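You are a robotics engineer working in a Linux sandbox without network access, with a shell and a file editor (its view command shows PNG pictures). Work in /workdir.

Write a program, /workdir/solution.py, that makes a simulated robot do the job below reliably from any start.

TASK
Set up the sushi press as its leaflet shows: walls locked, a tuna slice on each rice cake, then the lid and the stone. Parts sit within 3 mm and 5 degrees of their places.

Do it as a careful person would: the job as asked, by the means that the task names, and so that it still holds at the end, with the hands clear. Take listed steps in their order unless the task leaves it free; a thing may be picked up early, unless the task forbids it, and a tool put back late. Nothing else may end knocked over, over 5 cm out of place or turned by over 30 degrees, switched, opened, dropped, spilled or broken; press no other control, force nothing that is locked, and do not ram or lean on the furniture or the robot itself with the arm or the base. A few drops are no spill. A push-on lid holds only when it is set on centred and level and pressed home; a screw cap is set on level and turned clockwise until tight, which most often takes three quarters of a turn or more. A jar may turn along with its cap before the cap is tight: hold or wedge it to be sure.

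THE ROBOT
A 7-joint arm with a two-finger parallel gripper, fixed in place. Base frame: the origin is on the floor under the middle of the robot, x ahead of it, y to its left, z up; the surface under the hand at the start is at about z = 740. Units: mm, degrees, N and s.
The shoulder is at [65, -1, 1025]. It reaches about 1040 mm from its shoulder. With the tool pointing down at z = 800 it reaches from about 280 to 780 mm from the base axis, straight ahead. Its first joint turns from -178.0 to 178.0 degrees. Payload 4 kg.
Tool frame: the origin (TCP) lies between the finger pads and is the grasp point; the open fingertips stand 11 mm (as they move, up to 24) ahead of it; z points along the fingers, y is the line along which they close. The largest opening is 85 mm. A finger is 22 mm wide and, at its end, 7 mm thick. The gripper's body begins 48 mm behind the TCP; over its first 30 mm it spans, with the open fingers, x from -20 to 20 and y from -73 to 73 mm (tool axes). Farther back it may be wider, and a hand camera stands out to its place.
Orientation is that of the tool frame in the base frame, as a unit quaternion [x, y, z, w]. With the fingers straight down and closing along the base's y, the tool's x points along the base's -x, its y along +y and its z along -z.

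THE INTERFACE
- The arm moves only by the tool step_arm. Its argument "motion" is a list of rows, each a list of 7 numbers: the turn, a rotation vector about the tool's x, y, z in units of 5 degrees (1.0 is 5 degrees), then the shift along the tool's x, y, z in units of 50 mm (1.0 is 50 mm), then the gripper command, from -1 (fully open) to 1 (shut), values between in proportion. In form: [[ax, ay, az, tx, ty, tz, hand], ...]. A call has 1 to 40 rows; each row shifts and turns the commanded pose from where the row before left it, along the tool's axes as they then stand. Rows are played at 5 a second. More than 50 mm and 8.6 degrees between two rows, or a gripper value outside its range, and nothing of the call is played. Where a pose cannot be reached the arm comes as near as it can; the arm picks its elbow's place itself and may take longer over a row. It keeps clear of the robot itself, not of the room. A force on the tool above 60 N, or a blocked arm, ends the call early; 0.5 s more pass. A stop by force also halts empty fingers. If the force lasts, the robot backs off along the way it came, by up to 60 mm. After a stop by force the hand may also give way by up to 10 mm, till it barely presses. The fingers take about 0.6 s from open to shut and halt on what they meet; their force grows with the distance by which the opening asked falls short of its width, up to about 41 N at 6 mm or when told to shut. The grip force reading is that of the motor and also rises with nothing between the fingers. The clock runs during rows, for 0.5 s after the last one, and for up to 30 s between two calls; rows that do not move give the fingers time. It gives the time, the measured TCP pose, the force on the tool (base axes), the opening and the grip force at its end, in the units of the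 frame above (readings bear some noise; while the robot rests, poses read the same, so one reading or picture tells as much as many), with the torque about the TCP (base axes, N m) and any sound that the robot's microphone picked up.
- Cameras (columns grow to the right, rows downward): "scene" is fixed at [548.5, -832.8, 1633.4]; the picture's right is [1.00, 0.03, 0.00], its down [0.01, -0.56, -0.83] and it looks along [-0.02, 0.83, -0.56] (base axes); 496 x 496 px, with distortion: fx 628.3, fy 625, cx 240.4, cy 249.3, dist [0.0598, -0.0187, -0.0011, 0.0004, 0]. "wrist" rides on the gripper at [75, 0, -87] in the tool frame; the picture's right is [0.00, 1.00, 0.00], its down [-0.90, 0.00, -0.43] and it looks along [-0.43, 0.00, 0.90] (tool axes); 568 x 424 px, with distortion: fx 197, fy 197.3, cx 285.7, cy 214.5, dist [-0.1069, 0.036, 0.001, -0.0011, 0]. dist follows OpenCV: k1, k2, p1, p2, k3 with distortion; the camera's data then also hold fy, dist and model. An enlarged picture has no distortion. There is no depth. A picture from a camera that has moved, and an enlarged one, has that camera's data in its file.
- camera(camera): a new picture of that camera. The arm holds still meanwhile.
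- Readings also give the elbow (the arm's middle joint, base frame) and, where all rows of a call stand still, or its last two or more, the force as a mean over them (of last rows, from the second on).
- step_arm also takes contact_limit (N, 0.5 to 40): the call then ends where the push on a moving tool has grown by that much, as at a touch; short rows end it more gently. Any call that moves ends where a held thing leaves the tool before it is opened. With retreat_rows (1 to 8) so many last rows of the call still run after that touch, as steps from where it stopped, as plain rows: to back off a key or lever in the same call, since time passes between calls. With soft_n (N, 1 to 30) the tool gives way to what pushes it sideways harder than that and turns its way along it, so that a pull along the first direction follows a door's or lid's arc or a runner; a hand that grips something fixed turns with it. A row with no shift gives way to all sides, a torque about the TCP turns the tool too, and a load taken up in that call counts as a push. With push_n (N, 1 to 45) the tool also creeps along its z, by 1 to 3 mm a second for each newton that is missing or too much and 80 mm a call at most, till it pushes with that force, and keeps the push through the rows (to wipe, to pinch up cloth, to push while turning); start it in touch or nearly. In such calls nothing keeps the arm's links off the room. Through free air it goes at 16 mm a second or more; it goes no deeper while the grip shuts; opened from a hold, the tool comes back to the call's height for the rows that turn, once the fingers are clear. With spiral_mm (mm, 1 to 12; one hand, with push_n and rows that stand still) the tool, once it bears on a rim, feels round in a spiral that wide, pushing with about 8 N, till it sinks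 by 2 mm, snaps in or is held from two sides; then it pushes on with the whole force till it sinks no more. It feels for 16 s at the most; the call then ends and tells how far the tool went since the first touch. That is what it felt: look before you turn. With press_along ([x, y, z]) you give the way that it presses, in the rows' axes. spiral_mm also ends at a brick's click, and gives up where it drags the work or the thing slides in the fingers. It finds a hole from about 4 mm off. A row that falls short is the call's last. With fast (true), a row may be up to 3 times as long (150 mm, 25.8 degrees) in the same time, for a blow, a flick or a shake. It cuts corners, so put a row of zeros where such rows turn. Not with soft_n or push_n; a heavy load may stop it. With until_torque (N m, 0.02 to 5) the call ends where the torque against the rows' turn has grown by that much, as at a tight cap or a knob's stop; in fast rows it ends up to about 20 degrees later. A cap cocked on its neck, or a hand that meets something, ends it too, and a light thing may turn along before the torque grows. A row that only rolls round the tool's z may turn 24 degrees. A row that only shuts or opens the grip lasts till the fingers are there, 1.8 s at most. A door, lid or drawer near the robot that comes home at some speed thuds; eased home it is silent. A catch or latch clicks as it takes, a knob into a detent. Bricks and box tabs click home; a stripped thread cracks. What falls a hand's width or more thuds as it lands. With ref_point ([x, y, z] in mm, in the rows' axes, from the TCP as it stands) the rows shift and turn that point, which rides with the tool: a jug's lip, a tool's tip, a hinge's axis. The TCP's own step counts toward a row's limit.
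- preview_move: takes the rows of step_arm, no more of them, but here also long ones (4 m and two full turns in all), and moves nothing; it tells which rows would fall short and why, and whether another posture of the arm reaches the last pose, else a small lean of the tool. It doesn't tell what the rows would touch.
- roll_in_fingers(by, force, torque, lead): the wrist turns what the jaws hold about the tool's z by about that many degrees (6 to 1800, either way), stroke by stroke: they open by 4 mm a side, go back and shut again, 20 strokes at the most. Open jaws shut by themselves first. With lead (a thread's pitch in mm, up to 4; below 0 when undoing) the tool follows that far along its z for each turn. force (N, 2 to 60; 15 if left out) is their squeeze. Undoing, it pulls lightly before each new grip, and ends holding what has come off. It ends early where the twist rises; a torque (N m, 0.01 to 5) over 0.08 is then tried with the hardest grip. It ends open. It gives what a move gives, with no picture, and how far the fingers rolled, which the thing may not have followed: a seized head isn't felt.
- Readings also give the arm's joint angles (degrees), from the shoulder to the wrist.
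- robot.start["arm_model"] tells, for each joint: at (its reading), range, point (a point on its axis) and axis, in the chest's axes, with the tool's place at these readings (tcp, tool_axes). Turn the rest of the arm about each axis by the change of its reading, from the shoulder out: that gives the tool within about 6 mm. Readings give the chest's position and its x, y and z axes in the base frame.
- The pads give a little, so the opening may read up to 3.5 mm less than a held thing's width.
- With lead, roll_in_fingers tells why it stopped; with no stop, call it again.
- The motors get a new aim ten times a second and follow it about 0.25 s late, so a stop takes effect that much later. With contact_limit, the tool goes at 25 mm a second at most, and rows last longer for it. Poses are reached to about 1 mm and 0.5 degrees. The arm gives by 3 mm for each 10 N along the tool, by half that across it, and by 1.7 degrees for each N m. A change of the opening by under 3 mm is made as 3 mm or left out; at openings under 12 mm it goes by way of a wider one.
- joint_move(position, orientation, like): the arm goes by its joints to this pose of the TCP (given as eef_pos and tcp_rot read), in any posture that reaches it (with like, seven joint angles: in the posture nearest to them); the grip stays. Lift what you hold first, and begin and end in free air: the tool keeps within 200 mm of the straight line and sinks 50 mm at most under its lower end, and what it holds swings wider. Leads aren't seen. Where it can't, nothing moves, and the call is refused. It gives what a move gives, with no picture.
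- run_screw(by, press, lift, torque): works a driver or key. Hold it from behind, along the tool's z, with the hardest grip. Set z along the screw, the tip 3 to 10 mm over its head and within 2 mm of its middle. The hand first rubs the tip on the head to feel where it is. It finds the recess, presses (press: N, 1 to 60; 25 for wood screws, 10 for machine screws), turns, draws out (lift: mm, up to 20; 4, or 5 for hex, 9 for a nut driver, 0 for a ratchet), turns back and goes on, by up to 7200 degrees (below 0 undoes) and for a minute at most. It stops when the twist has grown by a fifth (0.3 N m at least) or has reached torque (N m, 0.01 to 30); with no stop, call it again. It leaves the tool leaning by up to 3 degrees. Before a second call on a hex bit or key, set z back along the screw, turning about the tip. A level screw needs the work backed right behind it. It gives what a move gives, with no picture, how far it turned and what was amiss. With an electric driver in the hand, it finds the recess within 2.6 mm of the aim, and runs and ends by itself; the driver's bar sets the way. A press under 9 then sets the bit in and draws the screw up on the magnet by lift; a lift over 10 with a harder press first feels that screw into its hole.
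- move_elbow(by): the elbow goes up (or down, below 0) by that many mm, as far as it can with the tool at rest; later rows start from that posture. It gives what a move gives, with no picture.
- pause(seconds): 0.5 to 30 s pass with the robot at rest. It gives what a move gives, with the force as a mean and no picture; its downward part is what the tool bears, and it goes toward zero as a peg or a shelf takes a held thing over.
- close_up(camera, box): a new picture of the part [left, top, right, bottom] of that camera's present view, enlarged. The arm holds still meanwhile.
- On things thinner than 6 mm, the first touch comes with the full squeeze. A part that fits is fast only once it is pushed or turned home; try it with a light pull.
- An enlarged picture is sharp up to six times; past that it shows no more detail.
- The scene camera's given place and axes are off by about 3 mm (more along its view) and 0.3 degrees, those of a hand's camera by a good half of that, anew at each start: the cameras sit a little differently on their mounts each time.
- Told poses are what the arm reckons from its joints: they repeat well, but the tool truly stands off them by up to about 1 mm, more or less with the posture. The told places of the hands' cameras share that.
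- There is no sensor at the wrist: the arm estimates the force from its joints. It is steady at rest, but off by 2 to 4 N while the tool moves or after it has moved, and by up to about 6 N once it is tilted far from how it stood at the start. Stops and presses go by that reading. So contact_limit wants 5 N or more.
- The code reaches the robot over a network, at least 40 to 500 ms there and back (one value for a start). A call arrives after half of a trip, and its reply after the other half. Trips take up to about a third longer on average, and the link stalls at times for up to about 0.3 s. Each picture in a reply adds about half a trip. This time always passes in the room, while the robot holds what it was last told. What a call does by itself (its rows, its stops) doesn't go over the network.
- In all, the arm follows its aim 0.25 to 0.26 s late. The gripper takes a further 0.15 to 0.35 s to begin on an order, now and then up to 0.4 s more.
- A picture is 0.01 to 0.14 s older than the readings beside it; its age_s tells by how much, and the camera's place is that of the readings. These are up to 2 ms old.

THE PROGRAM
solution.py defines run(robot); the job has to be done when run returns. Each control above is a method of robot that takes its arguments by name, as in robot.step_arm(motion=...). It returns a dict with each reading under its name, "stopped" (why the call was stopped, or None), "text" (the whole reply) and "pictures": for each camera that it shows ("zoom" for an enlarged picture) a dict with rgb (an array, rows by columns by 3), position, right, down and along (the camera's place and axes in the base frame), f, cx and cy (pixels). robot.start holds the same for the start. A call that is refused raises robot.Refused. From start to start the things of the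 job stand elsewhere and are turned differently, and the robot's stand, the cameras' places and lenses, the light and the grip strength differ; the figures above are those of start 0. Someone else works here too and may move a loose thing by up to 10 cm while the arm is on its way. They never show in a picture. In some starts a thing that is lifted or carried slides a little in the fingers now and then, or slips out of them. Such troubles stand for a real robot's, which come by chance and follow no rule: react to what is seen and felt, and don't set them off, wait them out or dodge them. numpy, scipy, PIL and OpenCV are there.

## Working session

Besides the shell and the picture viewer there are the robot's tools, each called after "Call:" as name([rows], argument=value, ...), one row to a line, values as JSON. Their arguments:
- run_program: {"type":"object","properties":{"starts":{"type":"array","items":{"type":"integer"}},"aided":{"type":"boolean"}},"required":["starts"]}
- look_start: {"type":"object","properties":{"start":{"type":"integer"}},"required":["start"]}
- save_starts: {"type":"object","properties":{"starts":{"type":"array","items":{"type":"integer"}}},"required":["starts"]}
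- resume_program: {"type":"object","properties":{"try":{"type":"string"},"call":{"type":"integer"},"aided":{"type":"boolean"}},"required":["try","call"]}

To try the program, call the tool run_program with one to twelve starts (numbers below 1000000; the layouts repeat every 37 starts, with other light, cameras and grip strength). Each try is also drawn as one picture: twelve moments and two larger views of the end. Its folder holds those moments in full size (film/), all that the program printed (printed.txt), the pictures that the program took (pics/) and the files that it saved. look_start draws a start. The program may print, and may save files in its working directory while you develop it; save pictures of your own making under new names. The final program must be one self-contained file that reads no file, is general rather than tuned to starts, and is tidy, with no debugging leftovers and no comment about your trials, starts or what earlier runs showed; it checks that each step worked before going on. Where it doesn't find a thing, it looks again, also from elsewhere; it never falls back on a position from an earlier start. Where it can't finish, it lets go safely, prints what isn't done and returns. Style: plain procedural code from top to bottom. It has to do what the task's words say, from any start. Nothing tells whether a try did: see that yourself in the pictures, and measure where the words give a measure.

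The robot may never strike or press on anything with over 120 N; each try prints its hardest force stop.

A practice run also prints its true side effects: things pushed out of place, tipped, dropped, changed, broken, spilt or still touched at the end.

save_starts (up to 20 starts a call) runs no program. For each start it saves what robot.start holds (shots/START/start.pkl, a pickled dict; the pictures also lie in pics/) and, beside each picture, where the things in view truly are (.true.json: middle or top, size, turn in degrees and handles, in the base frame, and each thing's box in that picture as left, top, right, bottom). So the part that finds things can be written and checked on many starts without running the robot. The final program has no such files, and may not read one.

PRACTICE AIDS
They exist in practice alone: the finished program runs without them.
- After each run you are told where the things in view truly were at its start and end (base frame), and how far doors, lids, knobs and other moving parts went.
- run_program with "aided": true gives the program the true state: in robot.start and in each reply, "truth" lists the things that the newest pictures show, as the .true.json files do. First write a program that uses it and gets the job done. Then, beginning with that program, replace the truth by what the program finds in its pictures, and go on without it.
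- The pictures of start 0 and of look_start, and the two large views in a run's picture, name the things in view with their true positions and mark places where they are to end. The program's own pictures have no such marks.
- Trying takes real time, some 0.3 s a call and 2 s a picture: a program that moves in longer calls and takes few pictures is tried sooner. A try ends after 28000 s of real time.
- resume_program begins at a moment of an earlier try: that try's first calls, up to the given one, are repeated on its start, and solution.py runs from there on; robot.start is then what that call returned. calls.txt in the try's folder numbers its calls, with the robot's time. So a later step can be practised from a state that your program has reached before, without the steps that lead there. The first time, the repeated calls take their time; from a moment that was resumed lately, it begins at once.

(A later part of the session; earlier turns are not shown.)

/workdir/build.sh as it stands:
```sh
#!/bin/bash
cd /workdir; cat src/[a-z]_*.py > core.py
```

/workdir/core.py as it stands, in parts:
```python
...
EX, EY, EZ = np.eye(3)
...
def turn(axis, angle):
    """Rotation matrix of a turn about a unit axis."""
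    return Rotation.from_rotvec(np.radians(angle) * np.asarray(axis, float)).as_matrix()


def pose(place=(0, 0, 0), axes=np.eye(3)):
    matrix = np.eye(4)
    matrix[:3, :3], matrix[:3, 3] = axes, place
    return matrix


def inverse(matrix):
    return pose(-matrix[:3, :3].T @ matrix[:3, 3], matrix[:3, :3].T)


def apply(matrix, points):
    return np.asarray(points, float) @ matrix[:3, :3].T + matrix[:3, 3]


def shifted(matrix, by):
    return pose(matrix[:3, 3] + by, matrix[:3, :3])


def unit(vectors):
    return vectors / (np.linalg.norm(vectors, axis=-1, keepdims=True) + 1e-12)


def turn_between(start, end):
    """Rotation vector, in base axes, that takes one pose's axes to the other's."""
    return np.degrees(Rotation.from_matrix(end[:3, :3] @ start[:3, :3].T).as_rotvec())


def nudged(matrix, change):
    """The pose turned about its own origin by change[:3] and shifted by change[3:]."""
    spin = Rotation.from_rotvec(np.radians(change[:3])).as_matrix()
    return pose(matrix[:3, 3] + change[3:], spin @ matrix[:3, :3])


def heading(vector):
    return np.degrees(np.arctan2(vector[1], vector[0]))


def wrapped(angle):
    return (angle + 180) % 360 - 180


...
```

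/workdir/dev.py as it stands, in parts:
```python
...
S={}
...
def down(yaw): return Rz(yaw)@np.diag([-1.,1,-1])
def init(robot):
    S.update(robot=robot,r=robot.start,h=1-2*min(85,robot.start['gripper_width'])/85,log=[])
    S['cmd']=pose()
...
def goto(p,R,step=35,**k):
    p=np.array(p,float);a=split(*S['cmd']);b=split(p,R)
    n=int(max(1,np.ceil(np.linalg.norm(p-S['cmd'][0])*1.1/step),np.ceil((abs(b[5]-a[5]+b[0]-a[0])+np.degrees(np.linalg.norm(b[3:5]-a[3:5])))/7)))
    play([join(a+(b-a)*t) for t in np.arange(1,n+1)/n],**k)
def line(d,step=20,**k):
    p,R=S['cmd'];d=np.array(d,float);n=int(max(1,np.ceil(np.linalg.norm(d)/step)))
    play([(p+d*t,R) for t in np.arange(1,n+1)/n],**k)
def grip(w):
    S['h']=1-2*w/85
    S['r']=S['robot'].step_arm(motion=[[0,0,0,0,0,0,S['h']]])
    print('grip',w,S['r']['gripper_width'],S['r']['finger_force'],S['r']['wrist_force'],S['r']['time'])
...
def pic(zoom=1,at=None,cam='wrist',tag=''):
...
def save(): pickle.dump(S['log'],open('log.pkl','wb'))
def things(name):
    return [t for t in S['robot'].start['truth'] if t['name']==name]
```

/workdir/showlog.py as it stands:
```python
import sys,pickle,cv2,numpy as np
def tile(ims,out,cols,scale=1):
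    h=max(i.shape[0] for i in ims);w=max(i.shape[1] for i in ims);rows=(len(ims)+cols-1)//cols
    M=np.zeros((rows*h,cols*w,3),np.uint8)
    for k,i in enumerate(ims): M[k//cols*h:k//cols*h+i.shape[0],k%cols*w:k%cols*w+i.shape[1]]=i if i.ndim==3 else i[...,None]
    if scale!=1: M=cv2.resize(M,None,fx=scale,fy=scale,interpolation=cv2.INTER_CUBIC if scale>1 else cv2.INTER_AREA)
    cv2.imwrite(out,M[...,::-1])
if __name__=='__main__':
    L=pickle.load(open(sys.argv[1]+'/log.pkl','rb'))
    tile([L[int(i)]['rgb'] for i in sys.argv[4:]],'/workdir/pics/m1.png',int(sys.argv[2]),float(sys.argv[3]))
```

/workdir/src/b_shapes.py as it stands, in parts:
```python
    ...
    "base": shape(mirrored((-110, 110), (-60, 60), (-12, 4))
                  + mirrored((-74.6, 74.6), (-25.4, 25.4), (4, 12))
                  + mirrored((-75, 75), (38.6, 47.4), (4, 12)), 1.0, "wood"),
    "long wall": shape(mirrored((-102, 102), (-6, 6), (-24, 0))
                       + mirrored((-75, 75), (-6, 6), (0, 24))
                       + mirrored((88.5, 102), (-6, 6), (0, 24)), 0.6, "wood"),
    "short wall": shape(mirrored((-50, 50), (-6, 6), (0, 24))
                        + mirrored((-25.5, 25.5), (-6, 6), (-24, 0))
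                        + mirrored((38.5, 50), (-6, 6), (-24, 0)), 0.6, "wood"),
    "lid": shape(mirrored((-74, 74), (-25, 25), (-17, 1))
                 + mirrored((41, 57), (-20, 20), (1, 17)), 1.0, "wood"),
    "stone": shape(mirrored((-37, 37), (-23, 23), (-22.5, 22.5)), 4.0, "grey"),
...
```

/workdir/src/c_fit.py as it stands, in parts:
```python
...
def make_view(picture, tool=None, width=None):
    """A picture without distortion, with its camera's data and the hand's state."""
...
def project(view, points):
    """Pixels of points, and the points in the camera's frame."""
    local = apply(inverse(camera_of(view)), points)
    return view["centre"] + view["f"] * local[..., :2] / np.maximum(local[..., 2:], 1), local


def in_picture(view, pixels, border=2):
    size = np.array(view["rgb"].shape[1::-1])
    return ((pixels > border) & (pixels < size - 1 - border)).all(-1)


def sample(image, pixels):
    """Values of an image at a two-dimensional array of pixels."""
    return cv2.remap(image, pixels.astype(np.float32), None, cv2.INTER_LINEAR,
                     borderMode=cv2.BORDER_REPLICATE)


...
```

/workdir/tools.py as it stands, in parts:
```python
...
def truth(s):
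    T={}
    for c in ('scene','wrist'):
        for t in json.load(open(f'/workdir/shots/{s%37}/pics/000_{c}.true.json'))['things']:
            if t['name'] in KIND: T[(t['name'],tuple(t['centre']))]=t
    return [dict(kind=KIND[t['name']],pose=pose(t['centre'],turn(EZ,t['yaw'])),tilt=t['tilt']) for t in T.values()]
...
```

View /workdir/pics/m1.png

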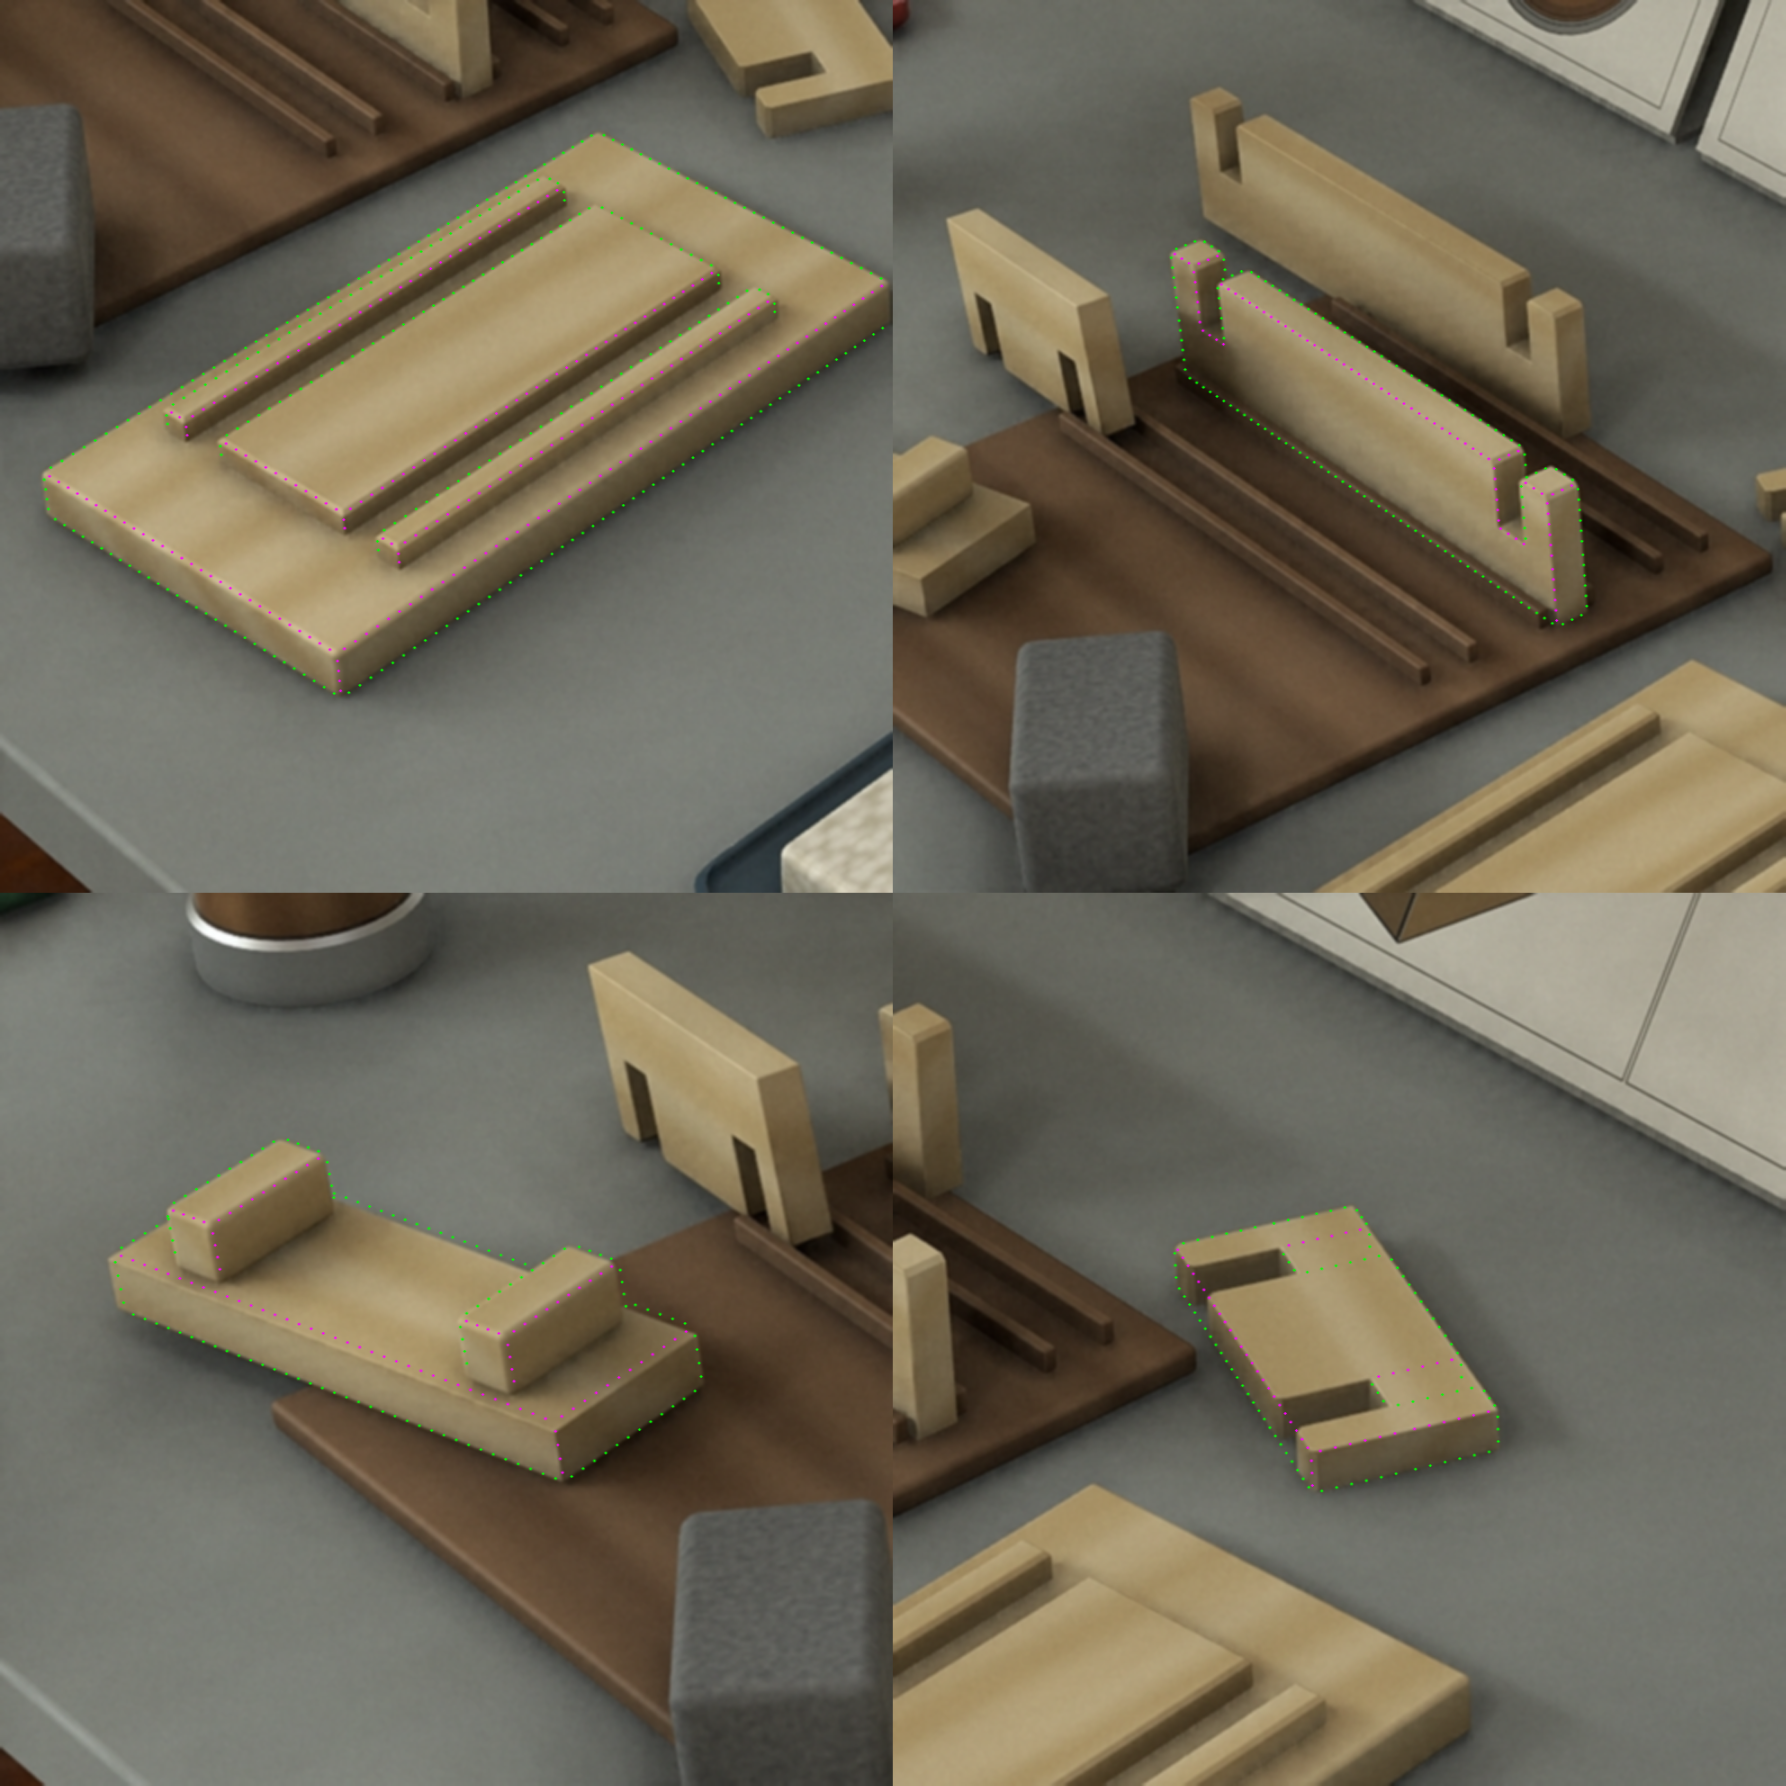

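```bash
cd /workdir; python3 - <<'E'
s=open('src/b_shapes.py').read()
s=s.replace("(-74.6, 74.6), (-25.4","(-74.4, 74.4), (-25.4").replace("(-75, 75), (38.6","(-74.4, 74.4), (38.6")
s=s.replace("(41, 57), (-20, 20), (1, 17)","(40, 56), (-20, 20), (-1, 17)").replace("(-17, 1))","(-17, -1))").replace("(88.5, 102)","(87.6, 102)").replace("(38.5, 50)","(38.6, 50)").replace("(-75, 75), (-6, 6)","(-74.4, 74.4), (-6, 6)").replace("(-25.5, 25.5)","(-25.4, 25.4)")
open('src/b_shapes.py','w').write(s)
E
./build.sh
cat > solution.py <<'E'
import sys; sys.path.insert(0,'/workdir')
from dev import *
def run(robot):
    init(robot)
    for n,i,ws in (('rice cake',0,(47,46.7,46.4,46,45.5,45,44)),('rice cake',1,(42,38,0)),('tuna slice',0,(46,45.7,45.4,45,44.5,44,43)),('tuna slice',1,(41,0))):
        t=things(n)[i];c=np.array(t['centre'],float);az=np.degrees(np.arctan2(c[1],c[0]-60))
        yaw=min([t['yaw']+90*k for k in range(4)],key=lambda y:abs((y-az+180)%360-180))
        top=t['foot_top_z'][1]
        goto([c[0],c[1],top+70],down(yaw),v=False);grip(55)
        goto([c[0],c[1],top-8+21.7],down(yaw),v=False)
        for w in ws:
            grip(w);r=robot.pause(seconds=0.5);print('   then',r['gripper_width'],r['finger_force'])
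            line([0,0,10],v=False);print('   up',S['r']['gripper_width'],S['r']['finger_force'],S['r']['stopped']);pic(2.5);line([0,0,-10],v=False)
            grip(52)
        line([0,0,60],v=False);pic(3,c)
    save()
E
```

```text
(no output)
```

Call:
run_program(starts=[1], aided=true)

```text
start 1: the program ran to its end; ended at 138 s after 135 calls; force stops 0; side effects: press rice1 broken; press tuna1 broken; picture: runs/007_start1/film.png
truly, at the start (base frame, mm): press base middle [476.0, 390.0, 752.0], turned -48.0 degrees; long press wall middle [294.0, 577.0, 772.0], turned -47.0 degrees; short press wall middle [188.0, 559.0, 772.0], turned -47.0 degrees; long press wall middle [261.0, 546.0, 772.0], turned -47.0 degrees; short press wall middle [269.0, 472.0, 772.0], turned -47.0 degrees; rice cake middle [494.0, 118.0, 754.0], turned -66.0 degrees; tuna slice middle [527.0, 46.0, 749.0], turned -66.0 degrees; rice cake middle [560.0, 148.0, 754.0], turned -66.0 degrees; tuna slice middle [593.0, 75.0, 749.0], turned -66.0 degrees; rice cake middle [625.0, 178.0, 754.0], turned -66.0 degrees; tuna slice middle [658.0, 105.0, 749.0], turned -66.0 degrees; press lid middle [61.0, 507.0, 765.0], turned 125.0 degrees; press stone middle [254.0, 390.0, 770.0], turned -14.0 degrees; draining board middle [221.0, 509.0, 747.0], turned -47.0 degrees; grinder nut middle [13.0, 734.0, 893.0], turned -45.0 degrees; grinder head middle [13.0, 734.0, 865.0], turned -45.0 degrees
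truly, at the end (base frame, mm): press base middle [476.0, 390.0, 752.0], turned -48.0 degrees; long press wall middle [294.0, 577.0, 772.0], turned -47.0 degrees; short press wall middle [188.0, 559.0, 772.0], turned -47.0 degrees; long press wall middle [261.0, 546.0, 772.0], turned -47.0 degrees; short press wall middle [269.0, 472.0, 772.0], turned -47.0 degrees; rice cake middle [495.0, 118.0, 754.0], turned -66.0 degrees; tuna slice middle [528.0, 46.0, 749.0], turned -66.0 degrees; rice cake middle [561.0, 148.0, 754.0], turned -66.0 degrees; tuna slice middle [593.0, 75.0, 749.0], turned -66.0 degrees; rice cake middle [625.0, 178.0, 754.0], turned -66.0 degrees; tuna slice middle [658.0, 105.0, 749.0], turned -66.0 degrees; press lid middle [61.0, 507.0, 765.0], turned 125.0 degrees; press stone middle [254.0, 390.0, 770.0], turned -14.0 degrees; sushi plate middle [576.0, 112.0, 744.0], turned -66.0 degrees; press leaflet middle [874.0, 387.0, 873.0], turned -45.0 degrees
grip 55 55.2 0.0 [-0.8, 1.5, 0.8] 12.4
grip 47 47.3 0.1 [-0.5, -0.5, -0.2] 14.7
   then 47.3 0.0
   up 47.3 0.1 None
grip 52 52.4 0.1 [0.2, 0.5, 0.7] 19.0
grip 46.7 46.8 0.8 [0.1, 0.5, 0.8] 20.2
   then 46.8 1.1
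   up 46.5 0.8 None
grip 52 52.4 0.2 [-0.2, -0.4, 0.7] 26.1
grip 46.4 46.8 0.4 [-0.4, -0.3, 0.6] 27.5
   then 46.8 1.2
   up 46.8 0.8 None
grip 52 51.5 0.1 [0.3, -0.9, 0.9] 31.8
grip 46 46.5 1.2 [0.4, -0.9, 1.0] 33.0
   then 45.9 0.8
   up 45.9 0.8 None
grip 52 52.1 0.1 [-0.8, -0.5, 1.0] 37.2
grip 45.5 44.0 1.6 [-0.9, -0.6, 1.4] 38.7
   then 44.0 1.4
   up 44.0 1.7 None
grip 52 52.1 0.0 [-1.3, 0.6, 1.0] 42.9
grip 45 45.6 1.4 [-1.5, 0.8, 1.2] 44.0
   then 45.1 1.1
   up 45.1 1.1 None
grip 52 52.4 0.2 [-0.2, 0.4, 1.2] 48.2
grip 44 44.8 1.3 [-0.2, 0.5, 1.7] 49.4
   then 44.5 0.1
   up 44.8 0.5 stopped in row 1: the held thing left the tool; the commanded pose is now the measured one
grip 52 52.9 0.0 [0.4, -0.9, 0.2] 53.7
grip 55 55.7 0.0 [0.6, -1.6, -0.5] 57.7
grip 42 42.8 2.2 [0.3, 0.0, 2.2] 60.0
   then 42.8 3.3
   up 42.3 2.5 None
grip 52 52.4 0.0 [0.6, 0.0, 0.5] 64.2
grip 38 40.3 5.0 [0.4, 0.4, 2.5] 65.5
   then 40.3 5.1
   up 40.3 5.5 None
grip 52 52.1 0.1 [0.3, -0.7, 0.9] 69.7
grip 0 23.5 35.6 [-0.8, 0.5, 3.1] 71.5
   then 17.6 35.7
   up 17.6 35.8 None
grip 52 52.4 0.0 [0.0, 0.9, 0.8] 75.9
grip 55 55.2 0.1 [0.8, 0.0, 1.1] 80.2
grip 46 46.5 0.0 [-1.2, 0.2, 0.9] 82.4
   then 46.5 0.1
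   up 46.5 0.1 None
grip 52 52.4 0.0 [0.3, -0.5, 2.1] 86.5
grip 45.7 46.5 0.0 [0.3, -0.5, 2.1] 87.8
   then 46.5 0.1
   up 46.5 0.1 None
grip 52 52.4 0.2 [0.0, -1.5, -0.2] 92.0
grip 45.4 45.6 1.4 [-0.1, -1.5, 0.0] 93.2
   then 45.6 0.7
   up 45.6 1.3 None
grip 52 52.9 0.0 [-0.7, -0.3, 1.3] 97.4
grip 45 45.1 1.2 [-0.8, -0.3, 1.6] 98.5
   then 45.1 1.8
   up 45.1 2.0 None
grip 52 52.1 0.1 [-0.4, 0.1, 0.3] 102.7
grip 44.5 44.5 4.7 [-0.5, 0.0, 0.8] 104.0
   then 44.5 4.8
   up 44.5 5.2 None
grip 52 52.1 0.0 [-0.1, -0.8, 1.8] 108.2
grip 44 44.8 2.3 [-0.1, -0.9, 2.0] 109.2
   then 44.8 2.4
   up 44.8 2.7 None
grip 52 52.1 0.2 [0.0, -0.4, 0.9] 113.5
grip 43 44.5 4.2 [0.0, -0.4, 1.2] 114.5
   then 44.5 4.4
   up 44.5 4.6 None
grip 52 52.1 0.0 [-0.7, 0.0, 0.8] 118.8
grip 55 55.2 0.1 [-1.2, -1.2, 0.0] 122.8
grip 41 44.0 7.9 [-0.4, -0.5, 1.7] 125.1
   then 44.0 7.3
   up 43.7 7.9 None
grip 52 52.1 0.1 [-0.5, -0.9, 0.4] 130.1
grip 0 36.7 31.2 [-0.4, -0.9, 4.2] 132.0
   then 36.7 31.9
   up 36.7 31.3 None
grip 52 52.4 0.1 [-0.5, -0.2, 1.2] 136.2
```

```bash
cd /workdir; python3 showlog.py runs/007_start1 4 0.7 0 6 8 10 11 16 18 20
```

```text
(no output)
```

View /workdir/pics/m1.png

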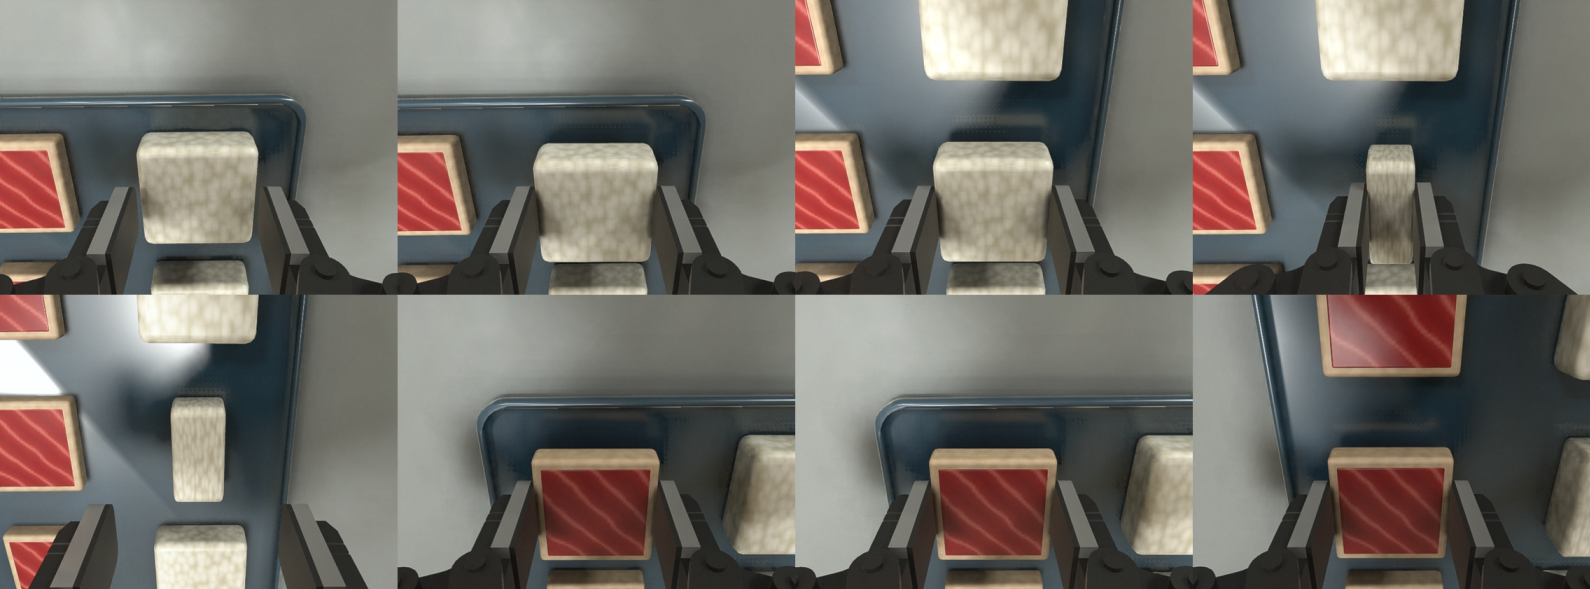

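```bash
cd /workdir; cat > t2.py <<'E'
from tools import *
from PIL import Image
A={}
ims=[];far=[]
for s in range(37):
    d=pickle.load(open(f'shots/{s}/start.pkl','rb'));parts=truth(s)
    far.append((s,max(int(np.hypot(*(p['pose'][:2,3]-[60,0]))) for p in parts),min(int(np.hypot(*(p['pose'][:2,3]-[60,0]))) for p in parts),len(parts)))
    v=make_view(d['pictures']['scene'])
    X,Y=np.meshgrid(np.arange(-100,900,4.),np.arange(-700,900,4.),indexing='ij')
    px,_=project(v,np.dstack([X,Y,X*0+755]))
    o=sample(v['rgb'],px)*in_picture(v,px)[...,None]
    r=np.hypot(X-60,Y)
    o[(abs(r-760)<2)|(abs(r-230)<2)]=(0,255,0)
    if s%3==0: ims.append(o[::-1,::-1].astype(np.uint8))
print(far)
tile(ims,'pics/m1.png',4,1.1)
E
python3 t2.py
```

```text
[(0, 677, 391, 13), (1, 622, 435, 13), (2, 769, 465, 13), (3, 709, 275, 13), (4, 743, 403, 13), (5, 720, 549, 13), (6, 709, 390, 13), (7, 627, 300, 13), (8, 679, 417, 13), (9, 702, 465, 13), (10, 787, 512, 13), (11, 757, 453, 13), (12, 651, 388, 13), (13, 724, 480, 13), (14, 779, 490, 13), (15, 699, 478, 13), (16, 765, 489, 13), (17, 706, 485, 13), (18, 775, 452, 13), (19, 741, 372, 13), (20, 677, 389, 13), (21, 656, 298, 13), (22, 735, 417, 13), (23, 775, 481, 13), (24, 595, 337, 13), (25, 778, 432, 13), (26, 758, 464, 13), (27, 738, 524, 13), (28, 781, 483, 13), (29, 741, 424, 13), (30, 672, 323, 13), (31, 687, 295, 13), (32, 774, 443, 13), (33, 785, 471, 13), (34, 785, 400, 13), (35, 733, 455, 13), (36, 661, 399, 13)]
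```

View /workdir/pics/m1.png

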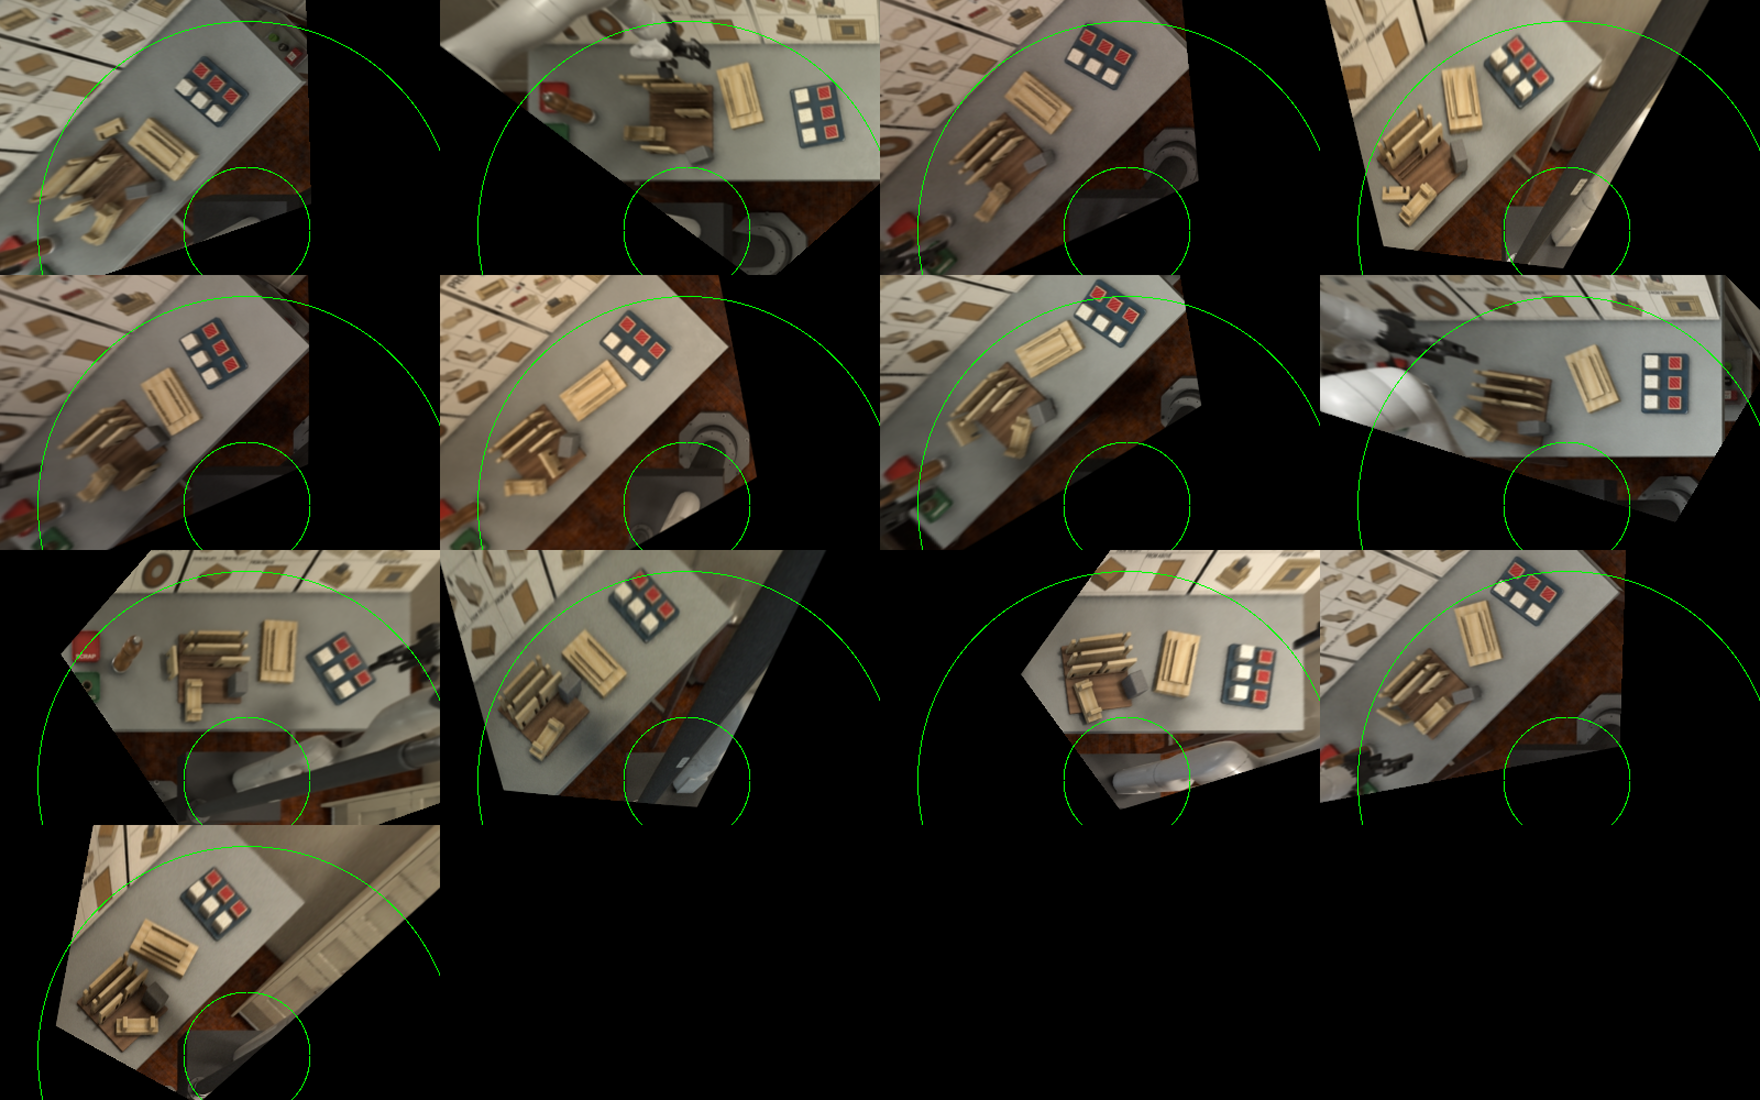

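```bash
cd /workdir; cat > src/e_arm.py <<'E'

# ---------------------------------------------------------------- the arm

SHOULDER = np.array([60.0, 0.0, 1025.0])
UPPER_ARM, FOREARM, HAND = 420.8, 314.4, 309.5
STRETCH = 729.0  # the farthest that the wrist is asked to go from the shoulder
DOWN = np.diag([1.0, -1.0, -1.0])  # fingers down, the camera on the far side
EYE = np.array([75.0, 0.0, -87.0])  # the hand's camera, in the tool frame
ARM = {}  # the robot, its last readings and the opening asked of it


class Setback(Exception):
    """A step went wrong in a way that calls for a new look and another try."""


def tool_pose():
    readings = ARM["readings"]
    return pose(readings["eef_pos"], Rotation.from_quat(readings["tcp_rot"]).as_matrix())


def wrist_of(tool):
    return tool[:3, 3] - HAND * tool[:3, 2] - SHOULDER


def reachable(tool):
    """Whether the arm takes this pose, elbow up, with some room left in every joint."""
    wrist = wrist_of(tool)
    span = np.linalg.norm(wrist)
    if not 270 < span <= STRETCH + 0.5 or np.hypot(*wrist[:2]) < 190:
        return False
    dip = np.arccos((FOREARM ** 2 + span ** 2 - UPPER_ARM ** 2) / (2 * FOREARM * span))
    pitch = np.degrees(np.arccos(wrist[2] / span) + dip)
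    hand = (turn(EZ, heading(wrist)) @ turn(EY, pitch)).T @ tool[:3, :3] @ turn(EZ, 180)
    bend = np.degrees(np.arccos(np.clip(hand[2, 2], -1, 1)))
    roll = heading([hand[0, 0] + hand[1, 1], hand[1, 0] - hand[0, 1]])
    swivel = heading(hand[:, 2])
    if abs(swivel) > 110:
        swivel = wrapped(swivel + 180)
    return bend < 110 and abs(wrapped(roll - swivel)) < 160


def leaned(tool):
    """The pose, leaned outward about its TCP as far as the arm's length asks for."""
    side = turn(EZ, heading(tool[:3, 3] - SHOULDER)) @ EY
    for _ in range(240):
        if np.linalg.norm(wrist_of(tool)) <= STRETCH:
            break
        tool = nudged(tool, np.r_[-0.25 * side, 0, 0, 0])
    return tool


def to_polar(tool):
    """Bearing, range and height of a pose, its lean (two angles) and its twist."""
    offset = tool[:3, 3] - SHOULDER
    axes = turn(EZ, -heading(offset)) @ tool[:3, :3]
    lean = unit(np.cross(-EZ, axes[:, 2])) * np.arccos(np.clip(-axes[2, 2], -1, 1))
    twist = heading(Rotation.from_rotvec(-lean).apply(axes[:, 0]))
    return np.r_[heading(offset), np.hypot(*offset[:2]), tool[2, 3], np.degrees(lean[:2]), twist]


def from_polar(polar):
    bearing = turn(EZ, polar[0])
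    lean = Rotation.from_rotvec(np.radians([polar[3], polar[4], 0])).as_matrix()
    return pose(bearing @ [polar[1], 0, polar[2]] + SHOULDER * [1, 1, 0],
                bearing @ lean @ turn(EZ, polar[5]) @ DOWN)


def row_count(start, end, step):
    return int(max(1, np.ceil(np.linalg.norm(end[:3, 3] - start[:3, 3]) / step),
                   np.ceil(np.linalg.norm(turn_between(start, end)) / 5)))


def straight(start, end, step):
    count = row_count(start, end, step)
    change = np.r_[turn_between(start, end), end[:3, 3] - start[:3, 3]]
    return [nudged(start, change * (k + 1) / count) for k in range(count)]


def arc(start, end, step):
    """Poses that sweep round the robot and never wind the wrist through its stop."""
    a, b = to_polar(start), to_polar(end)
    knots = [from_polar(a + (b - a) * t) for t in np.linspace(0, 1, 9)]
    length = sum(row_count(p, q, step / 4) for p, q in zip(knots, knots[1:])) / 4
    angle = sum(np.linalg.norm(turn_between(p, q)) for p, q in zip(knots, knots[1:]))
    count = int(np.ceil(1.3 * max(np.linalg.norm(end[:3, 3] - start[:3, 3]) / step, angle / 6,
                                  length - 2, 0.5)))
    times = np.arange(1, count + 1) / count
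    return [from_polar(a + (b - a) * t) for t in times - np.sin(2 * np.pi * times) / 22]


def play(path, **options):
    """Sends the tool along these poses. Gives why it was stopped, or None."""
    rows, last = [], tool_pose()
    for goal in path:
        for here in straight(last, goal, 48) if row_count(last, goal, 48) > 2 or np.linalg.norm(
                turn_between(last, goal)) > 8.4 or np.linalg.norm(
                goal[:3, 3] - last[:3, 3]) > 49 else [goal]:
            step = inverse(last) @ here
            rows.append(np.r_[turn_between(np.eye(4), step) / 5, step[:3, 3] / 50,
                              1 - ARM["opening"] / 42.5].tolist())
            last = here
    for first in range(0, len(rows), 40):
        ARM["readings"] = ARM["robot"].step_arm(motion=rows[first:first + 40], **options)
        if ARM["readings"]["stopped"]:
            return ARM["readings"]["stopped"]
    return None


def follow(path):
    """Moves through free air."""
    stopped = play([leaned(goal) for goal in path])
    if stopped:
        raise Setback(stopped)


def settle(goal, within_mm=0.35):
    """Works off what is left between the tool and its goal."""
    for _ in range(4):
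        here = tool_pose()
        if (np.linalg.norm(here[:3, 3] - goal[:3, 3]) < within_mm
                and np.linalg.norm(turn_between(here, leaned(goal))) < 0.7 * within_mm):
            return
        follow(straight(here, goal, 15))


def travel(goal, height, step=40):
    """Goes up to this height at least, across, and down to the goal."""
    here = tool_pose()
    top = shifted(here, EZ * max(0, height - here[2, 3]))
    over = shifted(goal, EZ * max(0, height - goal[2, 3]))
    path = straight(here, top, 0.7 * step) if top[2, 3] > here[2, 3] + 1 else []
    path += arc(top, over, step)
    path += straight(over, goal, 0.7 * step) if over[2, 3] > goal[2, 3] + 1 else []
    follow(path)


def set_opening(width):
    """Drives the fingers to an opening. Gives the opening and the grip force that result."""
    ARM["opening"] = float(np.clip(width, 0, 85))
    ARM["readings"] = ARM["robot"].step_arm(motion=[[0] * 6 + [1 - ARM["opening"] / 42.5]])
    return ARM["readings"]["gripper_width"], ARM["readings"]["finger_force"]


def raise_elbow():
    if abs(ARM["readings"]["joint angles"][2]) > 25:
        ARM["readings"] = ARM["robot"].move_elbow(by=200)


def snap(box):
    """An enlarged picture of this part of the hand camera's view."""
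    picture = ARM["robot"].close_up(camera="wrist", box=[int(v) for v in box])["pictures"]["zoom"]
    return make_view(picture, tool_pose(), ARM["readings"]["gripper_width"])

E
./build.sh; cat > solution.py <<'E'
import sys,pickle; sys.path.insert(0,'/workdir')
from core import *
import core
def run(robot):
    ARM.update(robot=robot,readings=robot.start,opening=85)
    log=[];mv=core.make_view
    core.make_view=lambda p,t=None,w=None:(log.append((p,t,w)),mv(p,t,w))[1]
    core.make_view(robot.start['pictures']['scene']);core.make_view(robot.start['pictures']['wrist'],tool_pose(),85)
    b=[t for t in robot.start['truth'] if t['name']=='press base'][0]
    c=to_polar(pose(b['centre']))
    offs=[-370,-220,-75,75,220,370]
    if to_polar(tool_pose())[0]>c[0]: offs=offs[::-1]
    for r,o in ((400,offs),(610,offs[::-1])):
        for a in o:
            travel(from_polar([c[0]+np.degrees(a/max(c[1],500)),r,1000,0,0,0]),1000,45)
            snap([106,0,462,266])
    pickle.dump(log,open('views.pkl','wb'))
E
```

```text
(no output)
```

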